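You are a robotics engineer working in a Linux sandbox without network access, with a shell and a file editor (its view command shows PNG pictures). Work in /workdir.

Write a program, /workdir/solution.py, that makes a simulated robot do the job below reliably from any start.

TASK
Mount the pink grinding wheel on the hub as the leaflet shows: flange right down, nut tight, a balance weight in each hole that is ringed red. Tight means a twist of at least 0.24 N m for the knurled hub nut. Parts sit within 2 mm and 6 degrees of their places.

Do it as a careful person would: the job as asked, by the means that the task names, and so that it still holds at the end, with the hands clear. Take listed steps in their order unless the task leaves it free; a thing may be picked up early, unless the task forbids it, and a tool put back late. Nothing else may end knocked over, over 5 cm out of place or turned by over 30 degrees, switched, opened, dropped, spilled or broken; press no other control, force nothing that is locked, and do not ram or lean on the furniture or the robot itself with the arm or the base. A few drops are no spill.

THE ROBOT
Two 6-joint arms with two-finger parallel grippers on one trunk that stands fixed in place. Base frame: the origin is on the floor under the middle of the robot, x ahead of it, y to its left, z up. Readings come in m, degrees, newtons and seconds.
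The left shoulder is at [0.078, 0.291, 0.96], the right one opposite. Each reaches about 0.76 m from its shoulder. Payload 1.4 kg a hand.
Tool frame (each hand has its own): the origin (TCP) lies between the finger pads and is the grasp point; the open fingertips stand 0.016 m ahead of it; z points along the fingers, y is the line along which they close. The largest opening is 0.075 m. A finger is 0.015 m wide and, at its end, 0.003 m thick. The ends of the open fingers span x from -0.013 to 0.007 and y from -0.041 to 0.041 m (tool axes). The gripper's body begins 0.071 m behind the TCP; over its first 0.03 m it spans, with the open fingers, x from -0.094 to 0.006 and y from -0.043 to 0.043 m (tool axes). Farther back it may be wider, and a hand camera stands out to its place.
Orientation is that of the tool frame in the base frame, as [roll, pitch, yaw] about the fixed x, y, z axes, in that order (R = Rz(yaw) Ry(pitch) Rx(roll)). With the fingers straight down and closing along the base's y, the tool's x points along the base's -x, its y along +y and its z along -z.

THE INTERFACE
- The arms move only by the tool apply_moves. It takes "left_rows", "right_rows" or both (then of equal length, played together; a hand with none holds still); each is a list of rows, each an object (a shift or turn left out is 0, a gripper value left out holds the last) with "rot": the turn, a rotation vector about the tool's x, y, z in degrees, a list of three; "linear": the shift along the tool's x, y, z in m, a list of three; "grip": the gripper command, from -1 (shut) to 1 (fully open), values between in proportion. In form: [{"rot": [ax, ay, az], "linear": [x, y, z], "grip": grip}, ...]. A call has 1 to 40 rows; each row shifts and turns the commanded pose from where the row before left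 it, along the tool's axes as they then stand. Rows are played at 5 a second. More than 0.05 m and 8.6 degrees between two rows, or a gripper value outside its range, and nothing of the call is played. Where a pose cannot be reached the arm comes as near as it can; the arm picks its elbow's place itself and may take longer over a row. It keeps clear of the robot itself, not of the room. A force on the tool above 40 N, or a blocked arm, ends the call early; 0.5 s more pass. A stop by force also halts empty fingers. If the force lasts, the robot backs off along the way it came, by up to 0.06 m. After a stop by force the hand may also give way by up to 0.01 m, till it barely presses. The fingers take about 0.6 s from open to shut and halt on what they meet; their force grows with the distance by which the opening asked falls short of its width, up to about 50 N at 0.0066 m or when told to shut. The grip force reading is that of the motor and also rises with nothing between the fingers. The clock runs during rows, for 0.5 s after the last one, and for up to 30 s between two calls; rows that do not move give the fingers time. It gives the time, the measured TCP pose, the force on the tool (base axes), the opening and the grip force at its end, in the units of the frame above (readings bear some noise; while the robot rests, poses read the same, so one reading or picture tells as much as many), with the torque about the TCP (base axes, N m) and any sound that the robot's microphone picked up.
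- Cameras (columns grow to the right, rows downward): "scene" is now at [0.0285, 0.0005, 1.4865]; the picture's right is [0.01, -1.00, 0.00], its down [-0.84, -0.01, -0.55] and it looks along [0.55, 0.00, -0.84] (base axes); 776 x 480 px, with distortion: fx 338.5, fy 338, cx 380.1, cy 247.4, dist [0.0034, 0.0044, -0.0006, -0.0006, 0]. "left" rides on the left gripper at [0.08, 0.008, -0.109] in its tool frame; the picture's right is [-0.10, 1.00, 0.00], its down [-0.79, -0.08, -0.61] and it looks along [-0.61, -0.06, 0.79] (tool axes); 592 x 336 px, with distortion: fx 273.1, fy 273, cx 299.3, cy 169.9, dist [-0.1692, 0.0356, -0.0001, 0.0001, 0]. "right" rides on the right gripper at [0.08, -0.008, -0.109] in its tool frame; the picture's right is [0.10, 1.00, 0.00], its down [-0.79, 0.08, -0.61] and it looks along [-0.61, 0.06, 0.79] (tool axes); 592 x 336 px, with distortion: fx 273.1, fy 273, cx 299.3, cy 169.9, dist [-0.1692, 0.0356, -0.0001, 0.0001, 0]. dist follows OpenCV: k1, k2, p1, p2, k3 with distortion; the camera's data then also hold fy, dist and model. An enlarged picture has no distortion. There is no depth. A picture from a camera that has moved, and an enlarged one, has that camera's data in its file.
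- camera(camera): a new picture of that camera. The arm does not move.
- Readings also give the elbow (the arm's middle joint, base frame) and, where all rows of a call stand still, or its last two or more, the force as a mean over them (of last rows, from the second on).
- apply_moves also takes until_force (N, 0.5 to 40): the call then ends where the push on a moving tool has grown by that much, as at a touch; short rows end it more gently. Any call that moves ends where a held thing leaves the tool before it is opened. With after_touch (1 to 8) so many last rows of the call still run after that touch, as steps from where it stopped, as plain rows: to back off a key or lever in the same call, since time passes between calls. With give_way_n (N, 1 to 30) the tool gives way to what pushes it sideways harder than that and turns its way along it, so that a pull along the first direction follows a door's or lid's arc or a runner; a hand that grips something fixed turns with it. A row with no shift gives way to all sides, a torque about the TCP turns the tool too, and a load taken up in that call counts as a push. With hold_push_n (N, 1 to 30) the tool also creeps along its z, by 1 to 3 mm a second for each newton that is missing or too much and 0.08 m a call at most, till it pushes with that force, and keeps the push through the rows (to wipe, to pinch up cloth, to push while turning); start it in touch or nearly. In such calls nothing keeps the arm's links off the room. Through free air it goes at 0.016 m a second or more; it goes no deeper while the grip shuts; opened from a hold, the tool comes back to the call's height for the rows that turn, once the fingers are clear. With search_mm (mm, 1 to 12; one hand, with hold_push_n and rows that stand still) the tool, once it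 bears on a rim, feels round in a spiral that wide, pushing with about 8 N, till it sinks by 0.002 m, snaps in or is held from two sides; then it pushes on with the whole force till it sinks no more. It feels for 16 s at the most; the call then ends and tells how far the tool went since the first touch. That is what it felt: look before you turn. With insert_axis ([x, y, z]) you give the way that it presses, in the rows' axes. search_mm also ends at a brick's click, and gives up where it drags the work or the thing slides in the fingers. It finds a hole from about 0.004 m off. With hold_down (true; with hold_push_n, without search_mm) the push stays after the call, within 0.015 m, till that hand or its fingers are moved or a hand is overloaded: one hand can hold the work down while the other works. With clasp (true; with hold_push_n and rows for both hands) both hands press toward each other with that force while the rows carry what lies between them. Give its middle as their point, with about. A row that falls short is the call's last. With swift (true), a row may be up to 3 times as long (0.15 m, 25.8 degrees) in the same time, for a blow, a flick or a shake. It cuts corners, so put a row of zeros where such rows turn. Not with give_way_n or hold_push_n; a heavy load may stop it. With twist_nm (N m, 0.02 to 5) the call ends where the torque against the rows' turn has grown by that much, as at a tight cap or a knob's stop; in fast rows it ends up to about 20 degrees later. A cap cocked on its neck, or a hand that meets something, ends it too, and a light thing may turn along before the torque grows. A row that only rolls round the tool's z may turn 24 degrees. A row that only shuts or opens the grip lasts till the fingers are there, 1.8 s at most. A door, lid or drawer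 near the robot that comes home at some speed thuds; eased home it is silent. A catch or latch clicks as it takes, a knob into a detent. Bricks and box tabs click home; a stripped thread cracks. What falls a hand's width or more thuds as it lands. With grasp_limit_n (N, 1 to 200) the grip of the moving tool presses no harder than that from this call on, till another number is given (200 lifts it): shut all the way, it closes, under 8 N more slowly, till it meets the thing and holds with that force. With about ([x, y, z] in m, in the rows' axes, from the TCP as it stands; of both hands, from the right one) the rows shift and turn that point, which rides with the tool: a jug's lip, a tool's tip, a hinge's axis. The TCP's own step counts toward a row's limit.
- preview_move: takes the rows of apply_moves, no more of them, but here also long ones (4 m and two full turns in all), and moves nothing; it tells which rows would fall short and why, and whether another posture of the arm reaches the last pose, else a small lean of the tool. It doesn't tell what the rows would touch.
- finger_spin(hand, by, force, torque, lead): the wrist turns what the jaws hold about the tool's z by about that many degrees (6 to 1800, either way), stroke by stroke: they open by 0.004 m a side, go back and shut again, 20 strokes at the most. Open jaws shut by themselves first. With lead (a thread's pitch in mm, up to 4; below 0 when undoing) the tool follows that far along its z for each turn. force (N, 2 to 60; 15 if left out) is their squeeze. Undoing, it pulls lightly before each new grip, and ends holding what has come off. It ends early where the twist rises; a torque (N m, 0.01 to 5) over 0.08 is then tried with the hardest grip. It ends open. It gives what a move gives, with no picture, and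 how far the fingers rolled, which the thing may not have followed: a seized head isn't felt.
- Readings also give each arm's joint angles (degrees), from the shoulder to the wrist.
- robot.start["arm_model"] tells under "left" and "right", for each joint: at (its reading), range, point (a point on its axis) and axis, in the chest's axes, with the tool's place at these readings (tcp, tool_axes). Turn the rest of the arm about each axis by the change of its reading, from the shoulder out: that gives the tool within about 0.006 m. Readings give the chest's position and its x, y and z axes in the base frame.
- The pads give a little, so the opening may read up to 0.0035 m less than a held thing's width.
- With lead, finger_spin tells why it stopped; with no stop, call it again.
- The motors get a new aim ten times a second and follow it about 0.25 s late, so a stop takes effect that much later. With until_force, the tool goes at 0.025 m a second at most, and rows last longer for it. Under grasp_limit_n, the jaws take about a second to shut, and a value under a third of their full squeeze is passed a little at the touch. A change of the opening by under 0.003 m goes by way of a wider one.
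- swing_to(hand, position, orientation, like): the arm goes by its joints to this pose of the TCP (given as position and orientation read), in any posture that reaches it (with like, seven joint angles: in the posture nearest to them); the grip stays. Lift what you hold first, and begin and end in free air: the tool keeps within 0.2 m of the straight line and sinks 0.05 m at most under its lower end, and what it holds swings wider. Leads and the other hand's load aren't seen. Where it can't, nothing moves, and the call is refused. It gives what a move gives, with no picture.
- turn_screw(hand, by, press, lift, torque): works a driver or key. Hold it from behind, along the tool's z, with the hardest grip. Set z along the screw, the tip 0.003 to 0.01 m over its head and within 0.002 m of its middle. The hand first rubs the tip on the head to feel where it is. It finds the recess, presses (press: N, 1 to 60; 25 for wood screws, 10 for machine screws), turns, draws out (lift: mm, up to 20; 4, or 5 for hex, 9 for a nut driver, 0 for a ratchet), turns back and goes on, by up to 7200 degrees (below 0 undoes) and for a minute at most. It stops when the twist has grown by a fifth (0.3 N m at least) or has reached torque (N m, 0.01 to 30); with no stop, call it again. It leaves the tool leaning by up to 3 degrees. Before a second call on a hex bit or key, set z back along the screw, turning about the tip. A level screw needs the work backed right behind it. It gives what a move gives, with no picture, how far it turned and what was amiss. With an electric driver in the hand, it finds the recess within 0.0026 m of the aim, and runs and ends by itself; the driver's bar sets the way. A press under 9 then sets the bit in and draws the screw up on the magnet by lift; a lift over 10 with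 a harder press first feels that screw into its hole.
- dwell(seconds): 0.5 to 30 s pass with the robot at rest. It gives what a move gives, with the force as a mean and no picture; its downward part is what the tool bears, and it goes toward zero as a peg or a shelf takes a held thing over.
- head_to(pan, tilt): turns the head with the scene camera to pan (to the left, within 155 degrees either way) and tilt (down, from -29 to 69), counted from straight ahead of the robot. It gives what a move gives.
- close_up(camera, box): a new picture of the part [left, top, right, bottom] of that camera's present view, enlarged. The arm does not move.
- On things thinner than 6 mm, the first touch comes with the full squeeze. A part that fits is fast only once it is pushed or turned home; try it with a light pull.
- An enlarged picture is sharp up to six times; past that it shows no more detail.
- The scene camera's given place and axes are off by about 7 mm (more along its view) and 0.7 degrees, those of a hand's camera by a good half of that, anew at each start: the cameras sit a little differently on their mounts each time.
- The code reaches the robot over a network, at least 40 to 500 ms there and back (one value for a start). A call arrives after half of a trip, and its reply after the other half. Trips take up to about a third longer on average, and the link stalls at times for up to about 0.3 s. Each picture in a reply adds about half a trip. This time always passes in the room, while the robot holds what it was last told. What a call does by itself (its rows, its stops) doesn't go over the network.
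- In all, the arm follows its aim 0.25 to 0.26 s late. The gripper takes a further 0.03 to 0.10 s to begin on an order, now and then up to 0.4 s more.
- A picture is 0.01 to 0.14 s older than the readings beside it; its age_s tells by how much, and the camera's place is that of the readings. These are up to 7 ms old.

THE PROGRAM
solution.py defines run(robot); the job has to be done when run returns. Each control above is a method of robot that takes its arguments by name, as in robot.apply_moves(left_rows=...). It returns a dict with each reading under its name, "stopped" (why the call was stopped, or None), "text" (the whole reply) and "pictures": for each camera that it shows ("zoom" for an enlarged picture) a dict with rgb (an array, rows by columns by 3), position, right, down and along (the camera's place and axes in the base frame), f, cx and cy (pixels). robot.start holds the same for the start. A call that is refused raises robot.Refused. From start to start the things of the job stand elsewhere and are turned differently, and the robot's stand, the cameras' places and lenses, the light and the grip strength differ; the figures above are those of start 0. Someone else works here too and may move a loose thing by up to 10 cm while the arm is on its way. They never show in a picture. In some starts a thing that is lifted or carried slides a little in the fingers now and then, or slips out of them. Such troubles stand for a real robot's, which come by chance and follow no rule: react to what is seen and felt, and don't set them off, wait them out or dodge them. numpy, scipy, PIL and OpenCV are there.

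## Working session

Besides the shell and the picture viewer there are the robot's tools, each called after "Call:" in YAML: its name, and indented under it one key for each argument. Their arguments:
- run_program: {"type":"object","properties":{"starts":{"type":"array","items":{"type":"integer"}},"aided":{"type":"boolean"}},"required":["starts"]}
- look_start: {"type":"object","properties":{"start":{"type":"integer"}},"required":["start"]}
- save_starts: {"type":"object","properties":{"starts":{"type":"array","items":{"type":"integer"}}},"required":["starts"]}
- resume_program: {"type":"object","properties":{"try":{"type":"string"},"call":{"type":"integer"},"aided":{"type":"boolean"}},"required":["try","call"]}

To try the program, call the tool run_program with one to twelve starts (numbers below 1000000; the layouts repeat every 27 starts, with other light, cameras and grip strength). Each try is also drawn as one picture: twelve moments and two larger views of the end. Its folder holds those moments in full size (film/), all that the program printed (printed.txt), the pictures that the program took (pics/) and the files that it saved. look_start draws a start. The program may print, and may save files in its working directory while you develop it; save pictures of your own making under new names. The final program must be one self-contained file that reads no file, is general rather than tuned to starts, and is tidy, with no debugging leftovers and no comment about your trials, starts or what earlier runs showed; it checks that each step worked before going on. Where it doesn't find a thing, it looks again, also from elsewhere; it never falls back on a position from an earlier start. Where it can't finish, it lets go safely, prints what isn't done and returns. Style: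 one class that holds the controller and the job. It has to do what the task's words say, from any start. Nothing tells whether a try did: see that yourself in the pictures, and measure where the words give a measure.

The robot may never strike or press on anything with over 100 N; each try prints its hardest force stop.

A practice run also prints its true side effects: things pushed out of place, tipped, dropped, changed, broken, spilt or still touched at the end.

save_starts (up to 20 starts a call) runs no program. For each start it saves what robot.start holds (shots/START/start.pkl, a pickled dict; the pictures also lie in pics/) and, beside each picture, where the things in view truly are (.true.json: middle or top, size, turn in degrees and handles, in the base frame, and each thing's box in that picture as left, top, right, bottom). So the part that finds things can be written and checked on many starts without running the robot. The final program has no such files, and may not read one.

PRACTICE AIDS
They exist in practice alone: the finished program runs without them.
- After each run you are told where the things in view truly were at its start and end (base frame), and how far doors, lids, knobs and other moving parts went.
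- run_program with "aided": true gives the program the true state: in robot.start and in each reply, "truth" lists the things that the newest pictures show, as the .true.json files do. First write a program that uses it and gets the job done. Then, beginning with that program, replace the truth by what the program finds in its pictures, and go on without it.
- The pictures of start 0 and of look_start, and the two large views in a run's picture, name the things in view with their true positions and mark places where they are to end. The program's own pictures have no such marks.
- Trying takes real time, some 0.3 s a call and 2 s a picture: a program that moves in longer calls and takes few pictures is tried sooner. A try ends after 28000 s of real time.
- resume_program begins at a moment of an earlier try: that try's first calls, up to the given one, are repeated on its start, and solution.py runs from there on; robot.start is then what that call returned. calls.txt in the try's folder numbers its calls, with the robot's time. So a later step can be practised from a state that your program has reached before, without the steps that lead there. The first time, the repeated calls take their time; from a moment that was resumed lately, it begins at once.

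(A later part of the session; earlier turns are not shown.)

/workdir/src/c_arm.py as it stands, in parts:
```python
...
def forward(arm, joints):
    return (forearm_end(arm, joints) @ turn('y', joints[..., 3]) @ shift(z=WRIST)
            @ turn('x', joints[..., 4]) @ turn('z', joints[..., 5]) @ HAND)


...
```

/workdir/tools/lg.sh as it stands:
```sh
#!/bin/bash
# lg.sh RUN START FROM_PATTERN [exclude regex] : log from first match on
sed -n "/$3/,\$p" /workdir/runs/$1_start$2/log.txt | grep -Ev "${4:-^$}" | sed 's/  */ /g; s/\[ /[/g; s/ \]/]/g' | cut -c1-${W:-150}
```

Call:
run_program:
  starts: [54,55,56,57,58,59,60,61,62,63,64,65]

```text
start 54: the program ran to its end; ended at 843 s after 574 calls; force stops 0; side effects: none; picture: runs/050_start54/film.png
truly, at the start (base frame, m): pink grinding wheel middle [0.454, 0.209, 0.814], turned -65.0 degrees; wheel flange middle [0.591, -0.06, 0.751], turned 71.0 degrees; balance weight middle [0.373, -0.084, 0.751], turned -16.0 degrees; balance weight middle [0.503, -0.178, 0.751], turned -109.0 degrees; knurled hub nut middle [0.41, 0.051, 0.748], turned -154.0 degrees; small beech block middle [0.442, -0.16, 0.751], turned -90.0 degrees; wheel cradle middle [0.454, 0.209, 0.762], turned -65.0 degrees
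truly, at the end (base frame, m): pink grinding wheel middle [0.502, 0.05, 0.81], turned -68.0 degrees; wheel flange middle [0.502, 0.05, 0.829], turned -87.0 degrees; balance weight middle [0.5, 0.08, 0.832], turned -51.0 degrees; balance weight middle [0.525, 0.03, 0.832], turned -90.0 degrees; knurled hub nut middle [0.502, 0.05, 0.848], turned 168.0 degrees
Done: wheel, flange, nut and both weights are mounted.

start 55: the program ran to its end; ended at 351 s after 189 calls; force stops 2, the hardest at 43 N; side effects: none; picture: runs/050_start55/film.png
truly, at the start (base frame, m): pink grinding wheel middle [0.529, 0.329, 0.814], turned -122.0 degrees; wheel flange middle [0.65, -0.072, 0.751], turned 147.0 degrees; balance weight middle [0.439, -0.05, 0.751], turned -106.0 degrees; balance weight middle [0.398, -0.09, 0.751], turned -165.0 degrees; knurled hub nut middle [0.415, 0.093, 0.748], turned -73.0 degrees; wheel cradle middle [0.529, 0.329, 0.762], turned -122.0 degrees; small beech block middle [0.492, -0.06, 0.751], turned -90.0 degrees
truly, at the end (base frame, m): pink grinding wheel middle [0.406, 0.285, 0.754], turned -97.0 degrees; wheel flange middle [0.65, -0.072, 0.751], turned 147.0 degrees; balance weight middle [0.439, -0.05, 0.751], turned -106.0 degrees; balance weight middle [0.398, -0.09, 0.751], turned -165.0 degrees; knurled hub nut middle [0.415, 0.093, 0.748], turned -73.0 degrees
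While mounting the wheel: the right arm was stopped in row 17 (right hand): the arm was blocked; the commanded pose is now the measured one.
While mounting the wheel: the right arm was stopped in row 13 (right hand): the arm was blocked; the commanded pose is now the measured one.
While mounting the wheel: the right arm was out of reach.
While mounting the wheel: the left arm was stopped in row 11 (left hand): the force on the tool passed its limit at 43 N (the readings are from after the stop); the commanded pose is now the measured one.
While mounting the wheel: the left arm was stopped in row 10 (left hand): the arm was blocked (forearm on something outside); the commanded pose is now the measured one.
While mounting the wheel: the left arm was stopped in row 9 (left hand): the arm was blocked (forearm on something outside); the commanded pose is now the measured one.
While mounting the wheel: the left arm was stopped in row 13 (left hand): the arm was blocked (forearm on something outside); the commanded pose is now the measured one.
While mounting the wheel: the right hand does not get into place.
Not mounted: wheel, flange, nut, first weight, second weight

start 56: the program ran to its end; ended at 1084 s after 761 calls; force stops 0; side effects: none; picture: runs/050_start56/film.png
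truly, at the start (base frame, m): pink grinding wheel middle [0.46, 0.215, 0.814], turned -103.0 degrees; wheel flange middle [0.678, 0.025, 0.751], turned -43.0 degrees; balance weight middle [0.444, -0.148, 0.751], turned 89.0 degrees; balance weight middle [0.562, -0.193, 0.751], turned 48.0 degrees; knurled hub nut middle [0.441, -0.007, 0.748], turned 57.0 degrees; wheel cradle middle [0.46, 0.215, 0.762], turned -103.0 degrees; small beech block middle [0.492, -0.11, 0.751], turned -90.0 degrees
truly, at the end (base frame, m): pink grinding wheel middle [0.552, 0.1, 0.81], turned 139.0 degrees; wheel flange middle [0.552, 0.1, 0.829], turned -91.0 degrees; balance weight middle [0.552, 0.131, 0.832], turned 27.0 degrees; balance weight middle [0.573, 0.078, 0.832], turned 94.0 degrees; knurled hub nut middle [0.552, 0.1, 0.848], turned -2.0 degrees
Done: wheel, flange, nut and both weights are mounted.

start 57: the program ran to its end; ended at 669 s after 477 calls; force stops 0; side effects: none; picture: runs/050_start57/film.png
truly, at the start (base frame, m): pink grinding wheel middle [0.438, 0.369, 0.814], turned -112.0 degrees; wheel flange middle [0.492, -0.018, 0.751], turned -120.0 degrees; balance weight middle [0.405, 0.004, 0.751], turned 131.0 degrees; balance weight middle [0.475, -0.126, 0.751], turned 36.0 degrees; knurled hub nut middle [0.267, 0.153, 0.748], turned -83.0 degrees; wheel cradle middle [0.438, 0.369, 0.762], turned -112.0 degrees; leaflet middle [0.669, 0.239, 0.873], turned -91.0 degrees; small beech block middle [0.392, -0.06, 0.751], turned -90.0 degrees
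truly, at the end (base frame, m): pink grinding wheel middle [0.452, 0.15, 0.81], turned 114.0 degrees; wheel flange middle [0.452, 0.15, 0.829], turned -90.0 degrees; balance weight middle [0.474, 0.129, 0.832], turned -12.0 degrees; balance weight middle [0.452, 0.181, 0.832], turned -2.0 degrees; knurled hub nut middle [0.452, 0.15, 0.848], turned -79.0 degrees; wheel cradle middle [0.439, 0.369, 0.762], turned -112.0 degrees
Done: wheel, flange, nut and both weights are mounted.

start 58: the program ran to its end; ended at 1040 s after 748 calls; force stops 0; side effects: none; picture: runs/050_start58/film.png
truly, at the start (base frame, m): pink grinding wheel middle [0.414, 0.164, 0.814], turned -63.0 degrees; wheel flange middle [0.55, -0.066, 0.751], turned -21.0 degrees; balance weight middle [0.386, -0.036, 0.751], turned 40.0 degrees; balance weight middle [0.376, -0.179, 0.751], turned -165.0 degrees; knurled hub nut middle [0.362, 0.021, 0.748], turned -31.0 degrees; wheel cradle middle [0.414, 0.164, 0.762], turned -63.0 degrees; small beech block middle [0.442, -0.16, 0.751], turned -90.0 degrees
truly, at the end (base frame, m): pink grinding wheel middle [0.502, 0.05, 0.81], turned -148.0 degrees; wheel flange middle [0.502, 0.05, 0.829], turned -90.0 degrees; balance weight middle [0.523, 0.028, 0.832], turned 92.0 degrees; balance weight middle [0.502, 0.081, 0.832], turned 172.0 degrees; knurled hub nut middle [0.502, 0.05, 0.848], turned -69.0 degrees
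While mounting the wheel: the right arm was out of reach.
Done: wheel, flange, nut and both weights are mounted.

start 59: the program ran to its end; ended at 869 s after 677 calls; force stops 0; side effects: none; picture: runs/050_start59/film.png
truly, at the start (base frame, m): pink grinding wheel middle [0.606, 0.159, 0.814], turned -73.0 degrees; wheel flange middle [0.539, -0.114, 0.751], turned -28.0 degrees; balance weight middle [0.371, -0.088, 0.751], turned 144.0 degrees; balance weight middle [0.373, -0.127, 0.751], turned -151.0 degrees; knurled hub nut middle [0.44, -0.014, 0.748], turned -127.0 degrees; small beech block middle [0.442, -0.16, 0.751], turned -90.0 degrees; wheel cradle middle [0.606, 0.159, 0.762], turned -73.0 degrees
truly, at the end (base frame, m): pink grinding wheel middle [0.502, 0.05, 0.81], turned -32.0 degrees; wheel flange middle [0.502, 0.05, 0.829], turned -90.0 degrees; balance weight middle [0.502, 0.081, 0.832], turned 114.0 degrees; balance weight middle [0.523, 0.028, 0.832], turned -120.0 degrees; knurled hub nut middle [0.502, 0.05, 0.848], turned -113.0 degrees
Done: wheel, flange, nut and both weights are mounted.

start 60: the program ran to its end; ended at 823 s after 592 calls; force stops 0; side effects: none; picture: runs/050_start60/film.png
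truly, at the start (base frame, m): pink grinding wheel middle [0.538, 0.259, 0.814], turned -76.0 degrees; wheel flange middle [0.597, -0.054, 0.751], turned -71.0 degrees; balance weight middle [0.434, -0.084, 0.751], turned -133.0 degrees; balance weight middle [0.518, -0.189, 0.751], turned -72.0 degrees; knurled hub nut middle [0.375, 0.043, 0.748], turned -162.0 degrees; small beech block middle [0.442, -0.16, 0.751], turned -90.0 degrees; bronze cage cover middle [0.602, 0.525, 0.757], turned -90.0 degrees; wheel cradle middle [0.538, 0.259, 0.762], turned -76.0 degrees; ribbed beech block middle [0.602, 0.525, 0.747], turned -90.0 degrees; steel roller middle [0.588, 0.624, 0.761], turned -90.0 degrees
truly, at the end (base frame, m): pink grinding wheel middle [0.502, 0.05, 0.81], turned 65.0 degrees; wheel flange middle [0.502, 0.05, 0.829], turned -90.0 degrees; balance weight middle [0.502, 0.081, 0.832], turned -163.0 degrees; balance weight middle [0.524, 0.028, 0.832], turned -42.0 degrees; knurled hub nut middle [0.502, 0.05, 0.848], turned 167.0 degrees
While mounting the flange: the flange is not where it was.
Done: wheel, flange, nut and both weights are mounted.

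start 61: the program ran to its end; ended at 1001 s after 677 calls; force stops 0; side effects: none; picture: runs/050_start61/film.png
truly, at the start (base frame, m): pink grinding wheel middle [0.488, 0.24, 0.814], turned -64.0 degrees; wheel flange middle [0.579, -0.084, 0.751], turned -170.0 degrees; balance weight middle [0.385, -0.164, 0.751], turned 35.0 degrees; balance weight middle [0.457, -0.226, 0.751], turned 114.0 degrees; knurled hub nut middle [0.439, 0.123, 0.748], turned -27.0 degrees; small beech block middle [0.442, -0.16, 0.751], turned -90.0 degrees; wheel cradle middle [0.488, 0.24, 0.762], turned -64.0 degrees; bronze cage cover middle [0.602, 0.525, 0.757], turned -90.0 degrees; ribbed beech block middle [0.602, 0.525, 0.747], turned -90.0 degrees; steel roller middle [0.588, 0.624, 0.761], turned -90.0 degrees
truly, at the end (base frame, m): pink grinding wheel middle [0.502, 0.05, 0.81], turned -72.0 degrees; wheel flange middle [0.502, 0.05, 0.829], turned -93.0 degrees; balance weight middle [0.504, 0.08, 0.832], turned 2.0 degrees; balance weight middle [0.522, 0.027, 0.832], turned 89.0 degrees; knurled hub nut middle [0.502, 0.05, 0.848], turned -81.0 degrees
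While mounting the flange: the flange is not where it was.
Done: wheel, flange, nut and both weights are mounted.

start 62: the program ran to its end; ended at 1109 s after 553 calls; force stops 0; side effects: none; picture: runs/050_start62/film.png
truly, at the start (base frame, m): pink grinding wheel middle [0.508, 0.186, 0.814], turned -109.0 degrees; wheel flange middle [0.615, -0.057, 0.751], turned 117.0 degrees; balance weight middle [0.415, -0.136, 0.751], turned -158.0 degrees; balance weight middle [0.518, -0.234, 0.751], turned 179.0 degrees; knurled hub nut middle [0.475, -0.122, 0.748], turned 109.0 degrees; wheel cradle middle [0.508, 0.186, 0.762], turned -109.0 degrees; small beech block middle [0.442, -0.21, 0.751], turned -90.0 degrees
truly, at the end (base frame, m): pink grinding wheel middle [0.502, 0.0, 0.81], turned -146.0 degrees; wheel flange middle [0.502, 0.0, 0.829], turned -91.0 degrees; balance weight middle [0.503, 0.031, 0.832], turned 178.0 degrees; balance weight middle [0.523, -0.022, 0.832], turned -152.0 degrees; knurled hub nut middle [0.502, 0.0, 0.848], turned 110.0 degrees
While mounting the flange: the flange is not where it was.
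Done: wheel, flange, nut and both weights are mounted.

start 63: the program ran to its end; ended at 1212 s after 618 calls; force stops 0; side effects: none; picture: runs/050_start63/film.png
truly, at the start (base frame, m): pink grinding wheel middle [0.529, 0.245, 0.814], turned -116.0 degrees; wheel flange middle [0.596, -0.147, 0.751], turned 77.0 degrees; balance weight middle [0.36, -0.128, 0.751], turned 48.0 degrees; balance weight middle [0.382, -0.191, 0.751], turned -119.0 degrees; knurled hub nut middle [0.454, -0.071, 0.748], turned -172.0 degrees; small beech block middle [0.442, -0.16, 0.751], turned -90.0 degrees; wheel cradle middle [0.529, 0.245, 0.762], turned -116.0 degrees
truly, at the end (base frame, m): pink grinding wheel middle [0.502, 0.05, 0.81], turned 177.0 degrees; wheel flange middle [0.502, 0.05, 0.829], turned -90.0 degrees; balance weight middle [0.502, 0.08, 0.832], turned 23.0 degrees; balance weight middle [0.523, 0.028, 0.832], turned -72.0 degrees; knurled hub nut middle [0.502, 0.05, 0.848], turned 178.0 degrees
While mounting the wheel: the wheel slipped out of the fingers.
While mounting the wheel: the right arm was stopped in row 20 (right hand): the arm was blocked; the commanded pose is now the measured one.
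Done: wheel, flange, nut and both weights are mounted.

start 64: the program ran to its end; ended at 1138 s after 740 calls; force stops 0; side effects: none; picture: runs/050_start64/film.png
truly, at the start (base frame, m): pink grinding wheel middle [0.549, 0.112, 0.814], turned -50.0 degrees; wheel flange middle [0.56, -0.177, 0.751], turned 122.0 degrees; balance weight middle [0.451, -0.181, 0.751], turned -179.0 degrees; balance weight middle [0.504, -0.302, 0.751], turned -17.0 degrees; knurled hub nut middle [0.352, -0.051, 0.748], turned 42.0 degrees; wheel cradle middle [0.549, 0.112, 0.762], turned -50.0 degrees; small beech block middle [0.442, -0.26, 0.751], turned -90.0 degrees
truly, at the end (base frame, m): pink grinding wheel middle [0.502, -0.05, 0.81], turned -64.0 degrees; wheel flange middle [0.502, -0.05, 0.829], turned -90.0 degrees; balance weight middle [0.502, -0.019, 0.832], turned 160.0 degrees; balance weight middle [0.524, -0.072, 0.832], turned 28.0 degrees; knurled hub nut middle [0.502, -0.05, 0.848], turned 2.0 degrees
Done: wheel, flange, nut and both weights are mounted.

start 65: the program ran to its end; ended at 836 s after 559 calls; force stops 0; side effects: none; picture: runs/050_start65/film.png
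truly, at the start (base frame, m): pink grinding wheel middle [0.539, 0.359, 0.814], turned -54.0 degrees; wheel flange middle [0.559, 0.076, 0.751], turned -132.0 degrees; balance weight middle [0.311, -0.031, 0.751], turned 158.0 degrees; balance weight middle [0.323, -0.108, 0.751], turned 103.0 degrees; knurled hub nut middle [0.388, 0.025, 0.748], turned -146.0 degrees; small beech block middle [0.392, -0.06, 0.751], turned -90.0 degrees; wheel cradle middle [0.539, 0.359, 0.762], turned -54.0 degrees
truly, at the end (base frame, m): pink grinding wheel middle [0.452, 0.15, 0.81], turned -43.0 degrees; wheel flange middle [0.452, 0.15, 0.829], turned -90.0 degrees; balance weight middle [0.474, 0.128, 0.832], turned -164.0 degrees; balance weight middle [0.452, 0.181, 0.832], turned 79.0 degrees; knurled hub nut middle [0.452, 0.15, 0.848], turned -161.0 degrees
While mounting the nut: the nut is not where it was.
Done: wheel, flange, nut and both weights are mounted.
```

```bash
cd /workdir; python3 tools/sm.py 050 55 58 63; W=170 tools/lg.sh 050 55 SURVEY 'tap|fit' | head -70
```

```text
== 050_start55 <wh .15 -4.8 -14.3> 
  #30 wh r90 c1.8: s3 s2 (#43 'stopped in row 15 (right hand): the arm was blocked; the commanded pose) (#45 'stopped in row 17 (right hand): the arm was blocked; the commanded pose) 
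  #46 !! the right arm was stopped in row 17 (right hand): the arm was blocked; the commanded pose is now the measured one (#47 'stopped in row 10 (right hand): the arm was blocked; the commanded pose) (#49 'stopped in row 13 (right hand): the arm was blocked; the commanded pose) 
  #50 !! the right arm was stopped in row 13 (right hand): the arm was blocked; the commanded pose is now the measured one |DOWN W R <wh .18 -0.8 -22.8> 
  #69 wh r90 c723.2: (#71 "right hand out of reach, approached as far as the arm can: row 38 (row ) (#73 "right hand out of reach, approached as far as the arm can: row 1 (row 1) 
  #74 !! the right arm was out of reach <wh .17 -0.4 -22.9> 
  #85 wh l90 c722.5: (#91 'stopped in row 7 (left hand): the force on the tool passed its limit at) (#93 'stopped in row 11 (left hand): the force on the tool passed its limit a) 
  #94 !! the left arm was stopped in row 11 (left hand): the force on the tool passed its limit at 43 N (the readings are from after the stop); the commanded pose is now the measured one (#95 'the left forearm leant on something, up to 33 N', 'stopped in row 9 (le) (#97 'the left forearm leant on something, up to 31 N', 'stopped in row 10 (l) 
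  #98 !! the left arm was stopped in row 10 (left hand): the arm was blocked (forearm on something outside); the commanded pose is now the measured one (#99 'the left forearm leant on something, up to 40 N', 'hardest press of bas) (#100 e left forearm leant on something, up to 14 N', 'hardest press of base, ) (#101 'the left forearm leant on something, up to 30 N', 'hardest press of bas) (#102 rdest press of base, trunk or arm so far: 39 N']) 
  #102 !! the left arm was stopped in row 9 (left hand): the arm was blocked (forearm on something outside); the commanded pose is now the measured one (#103 'the left forearm leant on something, up to 22 N', 'hardest press of bas) (#104 dest press of base, trunk or arm so far: 39 N']) <wh .19 -0.9 -22.8> 
  #112 wh l90 c724.8: (#113 'hardest press of base, trunk or arm so far: 39 N']) (#114 'hardest press of base, trunk or arm so far: 39 N']) (#116 'hardest press of base, trunk or arm so far: 39 N']) (#117 'the left forearm leant on something, up to 46 N', 'hardest press of bas) (#118 e left forearm leant on something, up to 15 N', 'hardest press of base, ) (#119 'the left forearm leant on something, up to 47 N', 'hardest press of bas) (#120 e left forearm leant on something, up to 29 N', 'hardest press of base, ) 
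  #120 !! the left arm was stopped in row 13 (left hand): the arm was blocked (forearm on something outside); the commanded pose is now the measured one (#121 'the left forearm leant on something, up to 6 N', 'hardest press of base) (#122 dest press of base, trunk or arm so far: 46 N']) <wh .19 -0.8 -22.8> 
  #130 wh r90 c718.1: (#131 'hardest press of base, trunk or arm so far: 46 N']) (#132 'hardest press of base, trunk or arm so far: 46 N']) (#134 'hardest press of base, trunk or arm so far: 46 N']) (#135 'hardest press of base, trunk or arm so far: 46 N']) (#136 'hardest press of base, trunk or arm so far: 46 N']) (#137 'hardest press of base, trunk or arm so far: 46 N']) (#138 'hardest press of base, trunk or arm so far: 46 N']) (#139 'hardest press of base, trunk or arm so far: 46 N']) (#140 'hardest press of base, trunk or arm so far: 46 N']) (#141 'hardest press of base, trunk or arm so far: 46 N']) (#142 'hardest press of base, trunk or arm so far: 46 N']) (#143 'hardest press of base, trunk or arm so far: 46 N']) (#144 'hardest press of base, trunk or arm so far: 46 N']) (#145 'hardest press of base, trunk or arm so far: 46 N']) (#146 'hardest press of base, trunk or arm so far: 46 N']) (#147 'hardest press of base, trunk or arm so far: 46 N']) (#148 'hardest press of base, trunk or arm so far: 46 N']) (#149 'hardest press of base, trunk or arm so far: 46 N']) (#150 'hardest press of base, trunk or arm so far: 46 N']) (#151 'hardest press of base, trunk or arm so far: 46 N']) (#152 'hardest press of base, trunk or arm so far: 46 N']) (#153 'hardest press of base, trunk or arm so far: 46 N']) (#154 'hardest press of base, trunk or arm so far: 46 N']) (#155 'hardest press of base, trunk or arm so far: 46 N']) s20 (#156 'the right forearm leant on something, up to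 11 N', 'hardest press of ba) (#157 'the right forearm leant on something, up to 4 N', 'hardest press of bas) (#158 'hardest press of base, trunk or arm so far: 46 N']) (#159 'hardest press of base, trunk or arm so far: 46 N']) (#160 'hardest press of base, trunk or arm so far: 46 N']) (#161 'hardest press of base, trunk or arm so far: 46 N']) (#162 'hardest press of base, trunk or arm so far: 46 N']) (#163 'hardest press of base, trunk or arm so far: 46 N']) (#164 'hardest press of base, trunk or arm so far: 46 N']) (#165 'hardest press of base, trunk or arm so far: 46 N']) (#166 'hardest press of base, trunk or arm so far: 46 N']) (#167 'hardest press of base, trunk or arm so far: 46 N']) (#168 'hardest press of base, trunk or arm so far: 46 N']) (#169 'hardest press of base, trunk or arm so far: 46 N']) (#170 'hardest press of base, trunk or arm so far: 46 N']) (#171 'hardest press of base, trunk or arm so far: 46 N']) (#172 'hardest press of base, trunk or arm so far: 46 N']) (#173 'hardest press of base, trunk or arm so far: 46 N']) (#174 'hardest press of base, trunk or arm so far: 46 N']) (#175 'hardest press of base, trunk or arm so far: 46 N']) (#176 'hardest press of base, trunk or arm so far: 46 N']) 
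  #176 !! the right hand does not get into place (#177 'hardest press of base, trunk or arm so far: 46 N']) (#178 'hardest press of base, trunk or arm so far: 46 N']) (#179 'hardest press of base, trunk or arm so far: 46 N']) (#180 'hardest press of base, trunk or arm so far: 46 N']) (#181 dest press of base, trunk or arm so far: 46 N']) <wh .17 -0.4 -22.9>
== 050_start58 <wh .17 0.8 -24.8> 
  #31 wh r90 c4.0: s4 s1 | s15 d s11 (#82 "right hand out of reach, approached as far as the arm can: row 6 (row 6) d (#87 "right hand out of reach, approached as far as the arm can: row 6 (row 6) d (#92 "right hand out of reach, approached as far as the arm can: row 5 (row 5) d (#97 "right hand out of reach, approached as far as the arm can: row 1 (row 1) W (#110 "right hand out of reach, approached as far as the arm can: row 2 (row 2) (#112 "right hand out of reach, approached as far as the arm can: row 4 (row 4) 
  #113 !! the right arm was out of reach R <wh .83 1.5 11.9> s1 s5 W <wh .86 1.0 8.0> 
  #146 wh r90 c4.1: s3 s1 | s11 d s47 d W R <wh .85 -0.1 0.4> 
  #250 fl r25 c1.6: s3 s9 | (#316 'stopped in row 7 (right hand): the arm was blocked; the commanded pose ) s61 d d s20 d W R <fl .80 -0.1 0.3> 
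  #382 nu l20 c3.6: s3 s7 | s8 d R <fl .74 -0.1 0.4> <nu .76 0.1 9.8> 
  #429 screw: s11 18x ..0.05 None 0.39 0.42 0.51 <fl .78 0.2 0.1> <nu .80 0.0 0.7> 
  #603 fi r45 c8.4: s3 s11 | s60 d R <fl .78 0.2 0.1> <fi .72 0.1 0.5> 
  #704 se l25 c2.2: s1 s5 | s11 d R <fl .79 0.2 0.1> <se .74 0.4 0.6>
== 050_start63 <wh .20 -0.3 -24.5> 
  #31 wh r90 c2.5: s3 
  #42 !! the wheel slipped out of the fingers <wh .20 0.1 -25.2> 
  #54 wh r90 c2.4: s2 | s7 d s19 d W R <wh .84 0.1 5.5> 
  #122 wh r90 c3.1: s1 s1 (#133 'stopped in row 9 (right hand): the arm was blocked; the commanded pose ) (#135 'stopped in row 20 (right hand): the arm was blocked; the commanded pose) 
  #136 !! the right arm was stopped in row 20 (right hand): the arm was blocked; the commanded pose is now the measured one R <wh .83 0.1 6.5> s1 s5 W <wh .85 0.1 0.6> 
  #169 fl r30 c12.2: s3 s5 |DOWN W R <fl .24 0.2 -7.7> 
  #201 fl l20 c1.0: s1 s3 | s11 d W s8 d d W R <fl .77 -0.0 0.7> 
  #266 nu l20 c2.6: s7 s5 | s11 d W R <fl .70 -0.0 0.6> <nu .77 0.2 10.3> 
  #320 screw: s11 37x ..0.09 0.12 None 0.38 0.54 <fl .74 -0.0 0.7> <nu .81 0.0 0.9> 
  #508 fi l20 c2.3: s3 s11 | s11 d W R <fl .75 0.1 0.7> <fi .74 0.0 0.2> 
  #563 se r45 c9.1: s3 s3 | s20 d W R <fl .74 0.1 0.7> <se .76 -0.3 0.3>
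[0 t0.0] SURVEY []
[1 t3.6] follow l 1 [50. -5. 85. 80. 0. 0.] err [0.3 0.13 0.34 0.04 0.19 0.09] bias [-0.1 -0.1 -0.1 -0. -0.1 -0.] lag [0.3 1.3 1.2 1.2 1.2 1.1]
[2 t6.7] follow r 1 [-50. -5. 85. 80. 0. 0.] err [0.24 -0.21 0.45 -0.03 0.21 0.16] bias [-0.1 0.1 -0.2 0. -0.1 -0.1] lag [0.6 1.1 1.2 1.2 1.2 1.]
[7 t7.8] INSPECT wheel q 0.15 aside -4.8 height -14.3 tilt 13.2 yaw 0.1
[12 t7.8] CALIBRATE ['left']
[13 t12.1] grip (0.075,) 0.075 0.1
[14 t16.6] follow l 1 [-31. 10. 118. 18. -22. -29.] err [-0.14 0.01 0.14 0.27 -0.08 -0.13] bias [-0.1 -0.1 -0.2 -0.1 -0. 0.] lag [0.3 1.3 1.1 1.4 1.2 1.]
[17 t16.6] reconcile [-1.55 -0.28 -0.22 -0.81 -1.98 2.09] [-4.13 -2.78 -7.26] res [array([-0.1, -0. , -0.1, 0.2, -0.3, -0.1])]
[18 t20.6] follow l 1 [-9. 32. 71. 61. 13. 30.] err [0.13 -0.51 0.42 -0.38 -0.19 -0.25] bias [-0.1 0.1 -0.4 0.1 0. 0.1] lag [0.2 1.5 1.3 1.6 1.3 1.1]
[20 t20.6] reconcile [-0.67 0.33 -0.18 -2.42 -1.47 3.34] [-10.52 -3.55 -6.52] res [array([-1.7, -0.9, -0.3, 0.3, 0.2, 0.3]), array([1.5, 0.8, 0.2, 0.1, -0.3, -0.2])]
[21 t25.4] follow l 1 [50. -5. 84. 81. -0. 0.] err [0.13 -0.08 -0.82 0.79 -0.16 0.35] bias [-0.2 0.1 -0. -0.2 0.1 -0.] lag [0.2 1.5 1.7 1.1 1.2 1.3]
[21 t25.4] CALIBRATE ['right']
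[22 t26.4] grip (0.075,) 0.0748 0.0
[23 t32.3] follow r 1 [31. 43. 67. 36. -24. -32.] err [0.43 -0.54 0.01 0.16 -0.3 -0.4] bias [-0.3 0.3 -0.2 -0. 0. 0.1] lag [0.4 1.4 1.2 1.3 1. 0.8]
[26 t32.3] reconcile [-0.92 0.59 0.63 0.6 1.77 1.21] [-3.83 4.78 -0.32] res [array([-0.1, 0.1, -0. , -0.1, -0. , -0.2])]
[27 t36.5] follow r 1 [53. 43. 69. 34. 21. 29.] err [0.06 1.28 0.28 -0.02 -0.43 -0.24] bias [-0.3 -0.1 -0.3 -0. 0.2 0.2] lag [0.4 1.9 1.1 1.3 1.3 0.9]
[29 t36.5] reconcile [-0.47 1.88 -0.65 0.04 1.52 1.69] [-7.25 -2.41 1.35] res [array([1.4, -2. , 0.1, -0.7, 0. , -0.4]), array([-1.5, 1.9, -0.1, 0.2, 0.4, 0.3])]
[30 t43.2] follow r 1 [-50. -6. 85. 80. 1. 0.] err [0.3 -0.82 -0.07 -0.21 0.65 0.46] bias [-0.4 0.2 -0.3 0.1 -0. 0.] lag [0.5 1.4 1.1 1.4 1.6 1.2]
[30 t43.2] PLAN wheel 1.8 right lean 90 [51. 78. 42. -13. -8. -4.] [61. 83. 60. -49. 54. -88.] [554.52 145.78 804.6]
[30 t43.2] PICK ['right', 'wheel', 0.02]
[31 t45.0] grip (0.075,) 0.0748 0.0
[32 t53.4] follow r 1 [61. 59. 66. -18. 1. -2.] err [0.21 -0.18 0.15 0.19 0.68 -0.35] bias [-0.5 0.3 -0.3 -0. -0.3 0.1] lag [0.4 1.5 1.2 1.5 1.2 1.]
[34 t54.9] grip (0.044,) 0.0443 0.0
[35 t58.5] follow r 3 [50. 64. 65. -23. -8. -4.] err [-0.42 0.03 -0.43 0.56 0.09 0.09] bias [-0.3 0.2 -0.2 -0.2 -0.3 0.1] lag [0.2 1.5 1. 1.7 1.3 1.]
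[38 t64.6] settle 3 calls, left [-0.9 1. 0.8 0.4 -0.5 0.]
[39 t67.4] follow r 1 [51. 75. 45. -14. -8. -4.] err [-0.55 -0.18 -0.04 0.39 -0.25 -0.02] bias [-0.2 0.3 -0.2 -0.3 -0.3 0.1] lag [0.3 1.6 1. 1.5 1.3 1.]
[41 t71.5] settle 2 calls, left [0.8 1.2 -0.8 0.3 -0.2 -0.1]
[42 t72.7] grip (0,) 0.0159 54.1
[43 t72.7] TEXT apply_moves ['stopped in row 15 (right hand): the arm was blocked; the commanded pose is now the measured one']
[43 t76.8] STOPPED at [51.2 71.3 44.2 -4.9 -8. -4.] F [0.6, 0.8, -2.0] rows 15 [[66.0, 40.9, -12.0], [66.0, 40.9, -12.0], [67.6, 41.8, -13.5]]
[44 t77.7] RESYNC at [51. 71.3 44. -4.2 -8.1 -4.] cmd [50.9 69.3 42.5 -11.5 -8.6 -3.9] F [0.0, -0.3, -3.6]
[45 t77.7] TEXT apply_moves ['stopped in row 17 (right hand): the arm was blocked; the commanded pose is now the measured one']
[45 t82.2] STOPPED at [51.1 71.3 43.5 -4.6 -8.4 -4.] F [1.8, 0.2, -1.5] rows 17 [[66.0, 40.9, -15.1], [66.0, 40.9, -15.1], [67.6, 41.8, -13.5]]
[46 t83.1] RESYNC at [51. 71.2 43.5 -3.5 -8.4 -4.] cmd [50.9 69.3 41.7 -11.2 -9. -3.9] F [-3.5, -5.0, -3.2]
[46 t83.1] PROBLEM the right arm was stopped in row 17 (right hand): the arm was blocked; the commanded pose is now the measured one
[47 t83.1] TEXT apply_moves ['stopped in row 10 (right hand): the arm was blocked; the commanded pose is now the measured one']
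[47 t86.2] STOPPED at [51.1 69.5 37.8 7.2 -8.4 -3.9] F [0.8, -0.2, -1.3] rows 10 [[64.1, 35.4, 0.4], [64.1, 35.4, 0.4], [65.7, 36.4, -1.2]]
[48 t87.0] RESYNC at [51. 69.4 38. 8. -8.5 -4.] cmd [50.8 67.5 36. 0.8 -9. -3.8] F [-3.2, -2.9, -3.4]
[49 t87.0] TEXT apply_moves ['stopped in row 13 (right hand): the arm was blocked; the commanded pose is now the measured one']
[49 t90.8] STOPPED at [51.1 69.5 38. 7.7 -8.4 -4.] F [-0.4, 1.4, -1.3] rows 13 [[64.1, 37.4, -2.7], [64.1, 37.4, -2.7], [65.7, 36.4, -1.2]]
[50 t91.6] RESYNC at [50.9 69.4 38.3 8.3 -8.4 -4.] cmd [50.8 67.5 36.2 1.4 -9. -3.9] F [-5.4, -6.3, -4.1]
[50 t91.6] PROBLEM the right arm was stopped in row 13 (right hand): the arm was blocked; the commanded pose is now the measured one
[51 t93.8] follow r 1 [51. 69. 34. 13. -8. -4.] err [0.02 1.4 -0.1 -1.16 -0.19 0.12] bias [-0.2 -0.2 -0.2 0.2 -0.3 0.1] lag [0.3 2.1 0.9 1.9 1.3 1.]
[52 t95.9] follow r 1 [51. 68. 33. 14. -8. -4.] err [0.07 0.56 -0.29 -0.45 -0.13 -0.03] bias [-0.2 -0.5 -0.2 0.4 -0.3 0.1] lag [0.3 2.2 0.9 2. 1.3 1.]
[52 t95.9] SET_DOWN ['right']
[53 t99.2] follow r 2 [51. 69. 43. -7. -8. -4.] err [-0.21 -0.42 -0.09 -1.29 -0.05 0.15] bias [-0.2 -0.2 -0.1 1.1 -0.3 0.1] lag [0.3 2.4 0.9 1.5 1.3 1.]
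[54 t101.8] follow r 2 [51. 73. 44. -12. -8. -4.] err [-0.12 -1.11 -0.53 -0.16 0. 0.13] bias [-0.2 0.3 0.2 1.3 -0.3 0.1] lag [0.3 2.7 1.2 1.4 1.3 1.]
[55 t108.5] work_in () got [0.02 2.37 -0.65 -5.38 -0.12 0.01] lead [0.1 0.66 0.9 4.25 0.06 -0.13]
[55 t108.5] RELEASE ['right']
[58 t113.4] grip (0.044,) 0.0437 0.0
[59 t116.4] follow r 1 [51. 64. 65. -27. -9. -4.] err [0.23 0.03 0.04 0.26 -0.06 0.09] bias [0. -0. -0. -0.1 0. 0.] lag [0.3 2.7 1.1 1.5 1.3 1.]
[59 t116.4] SURVEY []
[60 t125.0] follow r 2 [-50. -6. 85. 80. -0. 0.] err [0.23 -0.81 0.29 0.12 -0.01 0.02] bias [-0.1 0.2 -0.1 -0.2 0. -0.] lag [0.5 2.3 1. 1.5 1.3 1.]
[64 t126.1] INSPECT wheel q 0.18 aside -0.8 height -22.8 tilt 2.4 yaw 0.0
[69 t126.1] PLAN wheel 723.2 right lean 90 [74. 104. 42. -68. 57. 78.] [30. 72. 86. -66. -37. 86.] [554.57 145.72 804.89]
[69 t126.1] PICK ['right', 'wheel', 0.03]
[70 t132.2] grip (0.075,) 0.0749 0.2
[71 t132.2] TEXT apply_moves ["right hand out of reach, approached as far as the arm can: row 38 (row 38: the arm would meet the robot's body; short by 0.031 m and 3.0 de
[71 t140.7] STOPPED at [66. 61.8 99.3 -80.5 9.2 84.9] F [-3.0, -4.0, 3.6] rows 41 [[66.4, 97.7, -81.8], [66.4, 97.7, -81.8], [64.1, 98.7, -80.3]]
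[72 t141.5] RESYNC at [65.8 61.7 99.3 -80.5 9. 85.1] cmd [65.9 62. 99.2 -80.6 9.2 84.9] F [-0.4, -2.3, 1.7]
[73 t141.5] TEXT apply_moves ["right hand out of reach, approached as far as the arm can: row 1 (row 1: the arm would meet the robot's body; short by 0.01 m and 1.0 degre
[73 t142.3] STOPPED at [66. 61.7 99.3 -80.5 9.1 85.1] F [-0.4, -2.0, 1.0] rows 8 [[66.4, 97.7, -78.8], [66.4, 97.7, -78.8], [64.1, 98.7, -80.3]]
[74 t143.1] RESYNC at [65.8 61.7 99.4 -80.5 9.1 85.] cmd [66. 61.9 99.2 -80.7 9.2 85.1] F [0.3, 0.0, 0.6]
[74 t143.1] PROBLEM the right arm was out of reach
[74 t143.1] SURVEY []
[76 t152.7] follow r 2 [-50. -6. 85. 80. 0. 0.] err [0.41 -1.06 -0.08 0.13 0.3 0.07] bias [-0.2 0.5 -0.1 -0.2 -0.1 -0.] lag [0.7 1.7 0.9 1.4 1.4 1.1]
[80 t153.8] INSPECT wheel q 0.17 aside -0.4 height -22.9 tilt 2.3 yaw -0.0
[85 t153.8] PLAN wheel 722.5 left lean 90 [-42. 88. 92. 102. -73. 73.] [-41. 66. 103. -70. -63. 80.] [554.53 145.76 804.89]
[85 t153.8] PICK ['left', 'wheel', 0.035]
[86 t159.6] grip (0.075,) 0.075 0.1
```

View /workdir/runs/050_start55/film.png

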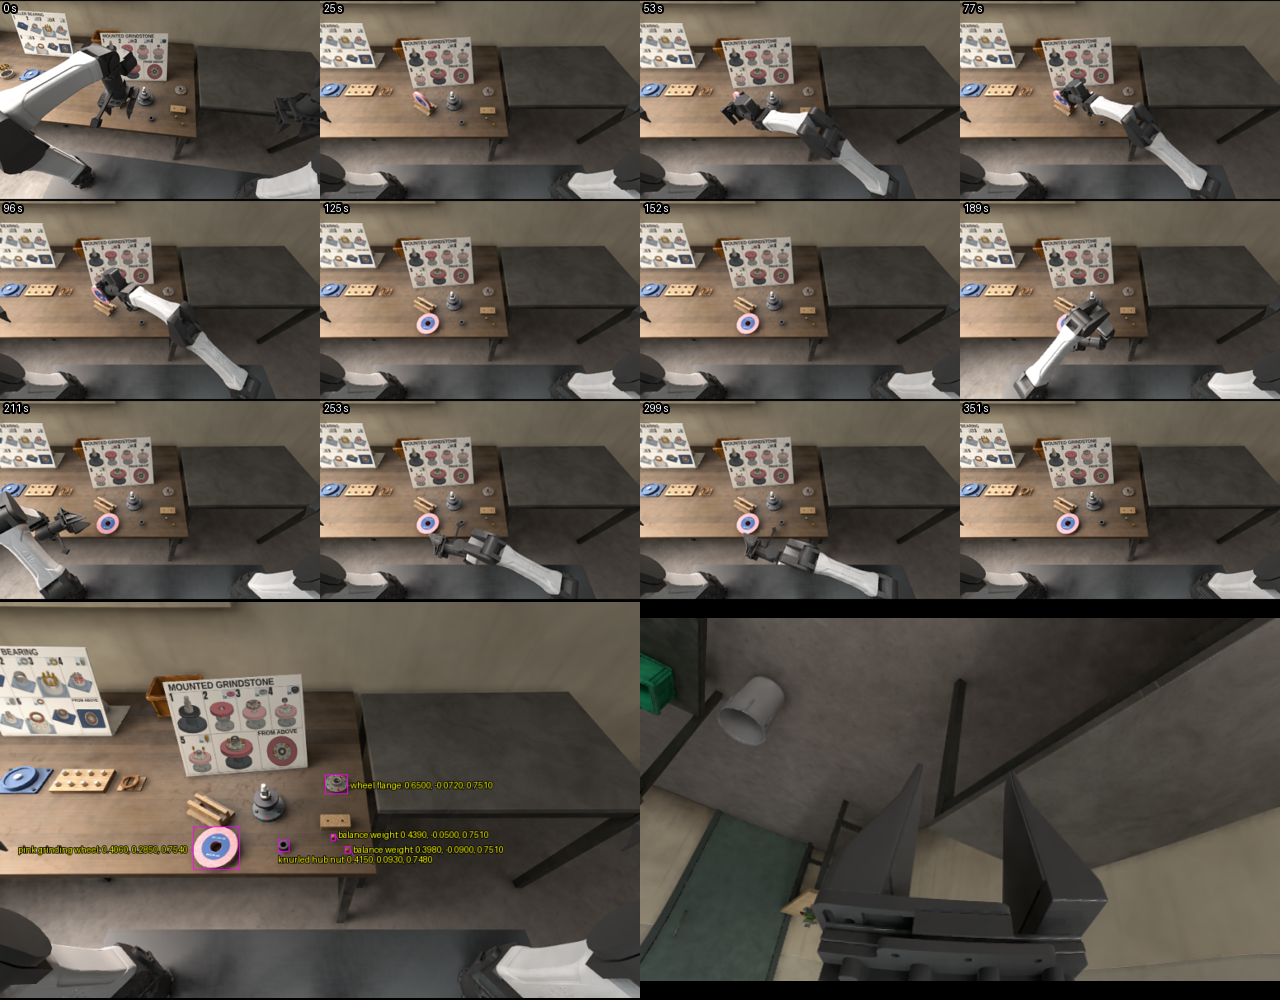

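```bash
cd /workdir && cat tools/lib.py; cat > /tmp/b.py <<'EOF'
import sys;sys.path.insert(0,'/workdir/tools')
from lib import *
import json,glob,re
np.set_printoptions(precision=1,suppress=True,linewidth=200)
A={'left':SimpleNamespace(base=np.array([.06,.3,.96])),'right':SimpleNamespace(base=np.array([.06,-.3,.96]))}
rows=[]
for f in sorted(glob.glob('/workdir/runs/050_*/plays.jsonl')):
    for l in open(f):
        p=json.loads(l);a=A[p['arm']]
        P=lambda q:forward(a,np.array(q))[...,:3,3]*1000
        e0=P(p['c0'])-P(p['before']);C=P(p['cmds']);e1=C-P(p['after'])
        k=max(len(C)-2,0)
        rows.append((f.split('/')[-2][-2:],p['n'],p['who'],p['held'],p['stopped'],norm(e0),norm(e1[k]),norm(e1[k]-e0),norm(P(p['after'])-P(p['before'])),norm(C[k]-P(p['c0'])),len(C)))
print('stopped')
for r in rows:
    if r[4] and r[2]!='twist_to' and not(r[0]=='55' and r[1]>60): print(r[:4],np.array(r[5:]))
print('not stopped, largest growth')
for r in sorted([r for r in rows if not r[4] and r[2] in('follow','dip')],key=lambda r:-r[7])[:30]: print(r[:4],np.array(r[5:]))
EOF
python3 /tmp/b.py; grep -h "blocked" runs/050_start{58,63}/log.txt | cut -c1-120
```

```text
import glob,pickle,sys
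exec(''.join(open(f).read() for f in sorted(glob.glob('/workdir/src/*.py'))))
np.set_printoptions(precision=2,suppress=True,linewidth=170)
def mkview(p,frame=np.eye(4)):
    v=dict(p);T=np.eye(4);T[:3]=np.c_[p['right'],p['down'],p['along'],p['position']];v['pose']=frame@T;return v
def overlay(view,items,sc=2):
    im=cv2.resize(view['rgb'][...,::-1],None,fx=sc,fy=sc,interpolation=cv2.INTER_CUBIC)
    for body,pose,others,col in items:
        for u,v in outline(view,body,pose,others)[1]:
            if abs(u)<1e4 and abs(v)<1e4: cv2.circle(im,(int((u+.5)*sc),int((v+.5)*sc)),1,col,-1)
    return im
def load(path):
    m=WheelMounter.__new__(WheelMounter);m.__dict__=pickle.load(open(path,'rb'));return m
stopped
('55', 44, 'follow', 'wheel') [  5.9 124.6 124.8  23.7 144.7  15. ]
('55', 46, 'follow', 'wheel') [ 68.7 134.7  66.7   3.   69.6  17. ]
('55', 48, 'follow', 'wheel') [ 70.7 117.1  47.5  26.5  73.1  10. ]
('55', 50, 'follow', 'wheel') [ 68.1 116.5  49.3   3.2  46.5  13. ]
('57', 97, 'work_in', 'wheel') [ 8.1 13.5  5.8  7.9  2.8 30. ]
('58', 83, 'dip', 'wheel') [20.7  6.5 26.9  0.5 27.1 10. ]
('58', 88, 'dip', 'wheel') [19.  17.5 36.4  0.5 36.2 13. ]
('58', 93, 'dip', 'wheel') [19.1 26.6 45.6  0.1 45.7 16. ]
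('58', 98, 'work_in', 'wheel') [19.6  9.2 10.6  0.1 10.6 30. ]
('58', 111, 'follow', 'wheel') [19.1  4.4 21.4  1.2 20.2  7. ]
('58', 113, 'follow', 'wheel') [20.   8.4 26.   0.4 26.4 12. ]
('58', 317, 'tap', 'flange') [34.  26.7 10.7 11.1  4.4  7. ]
('63', 134, 'follow', 'wheel') [ 79.9 128.5  48.6   1.   48.4  10. ]
('63', 136, 'follow', 'wheel') [ 42.9 127.9  85.9   0.6  86.5  20. ]
not stopped, largest growth
('63', 64, 'follow', 'wheel') [  6.4  88.2  88.2  52.1 139.3  15. ]
('63', 132, 'follow', 'wheel') [ 4.7 86.6 82.3  3.9 84.9 11. ]
('56', 132, 'follow', 'flange') [  2.4  75.9  78.2  44.9 122.1  13. ]
('62', 127, 'follow', 'flange') [  5.2  77.9  76.3  43.5 118.7  13. ]
('62', 42, 'follow', 'wheel') [  2.9  75.   73.6  39.  111.8  13. ]
('56', 53, 'follow', 'wheel') [  3.4  72.2  70.4  43.7 113.8  13. ]
('61', 134, 'follow', 'flange') [  5.2  67.6  69.   45.8 113.3  13. ]
('56', 167, 'follow', 'flange') [  4.4  59.8  57.9  58.8 115.3  13. ]
('54', 108, 'follow', 'flange') [  5.   57.3  56.3  47.9 102.5  12. ]
('60', 158, 'follow', 'flange') [  2.8  53.   55.2  47.5 100.9  12. ]
('58', 270, 'follow', 'flange') [ 2.5 48.8 50.  48.3 97.7 12. ]
('58', 44, 'follow', 'wheel') [ 2.5 50.5 49.3 48.2 96.7 12. ]
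('59', 41, 'follow', 'wheel') [ 1.3 49.7 49.  45.8 94.1 11. ]
('57', 125, 'follow', 'flange') [ 2.4 48.1 47.6 46.7 93.1 11. ]
('63', 185, 'follow', 'flange') [ 5.2 52.3 47.2 52.5 98.5 12. ]
('55', 54, 'follow', 'wheel') [64.1 19.6 46.8 37.1 83.8 10. ]
('65', 150, 'follow', 'flange') [ 1.2 45.6 44.8 47.2 91.2 11. ]
('60', 41, 'follow', 'wheel') [ 3.8 44.7 44.8 49.5 93.9 11. ]
('62', 157, 'follow', 'flange') [ 9.2 53.6 44.8 50.6 94.  11. ]
('64', 123, 'follow', 'flange') [ 2.8 44.8 44.6 44.1 87.7 11. ]
('55', 163, 'follow', None) [ 57.4 100.4  43.7   0.2  43.5   8. ]
('55', 165, 'follow', None) [ 57.4 100.4  43.7   0.2  43.5   8. ]
('55', 172, 'follow', None) [ 57.6 100.5  43.7   0.1  43.6   8. ]
('55', 167, 'follow', None) [ 57.5 100.5  43.6   0.1  43.5   8. ]
('55', 170, 'follow', None) [ 57.5 100.5  43.6   0.1  43.5   8. ]
('55', 175, 'follow', None) [ 57.6 100.5  43.6   0.1  43.6   8. ]
('55', 176, 'follow', None) [ 57.6 100.5  43.6   0.   43.6   8. ]
('55', 169, 'follow', None) [ 57.5 100.4  43.6   0.1  43.5   8. ]
('55', 174, 'follow', None) [ 57.6 100.5  43.6   0.1  43.6   8. ]
('55', 173, 'follow', None) [ 57.7 100.5  43.6   0.   43.6   8. ]
[316 t374.8] TEXT apply_moves ['stopped in row 7 (right hand): the arm was blocked; the commanded pose is now the measur
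[133 t243.7] TEXT apply_moves ['stopped in row 9 (right hand): the arm was blocked; the commanded pose is now the measur
[135 t247.6] TEXT apply_moves ['stopped in row 20 (right hand): the arm was blocked; the commanded pose is now the measu
[136 t253.5] PROBLEM the right arm was stopped in row 20 (right hand): the arm was blocked; the commanded pose is now th
```

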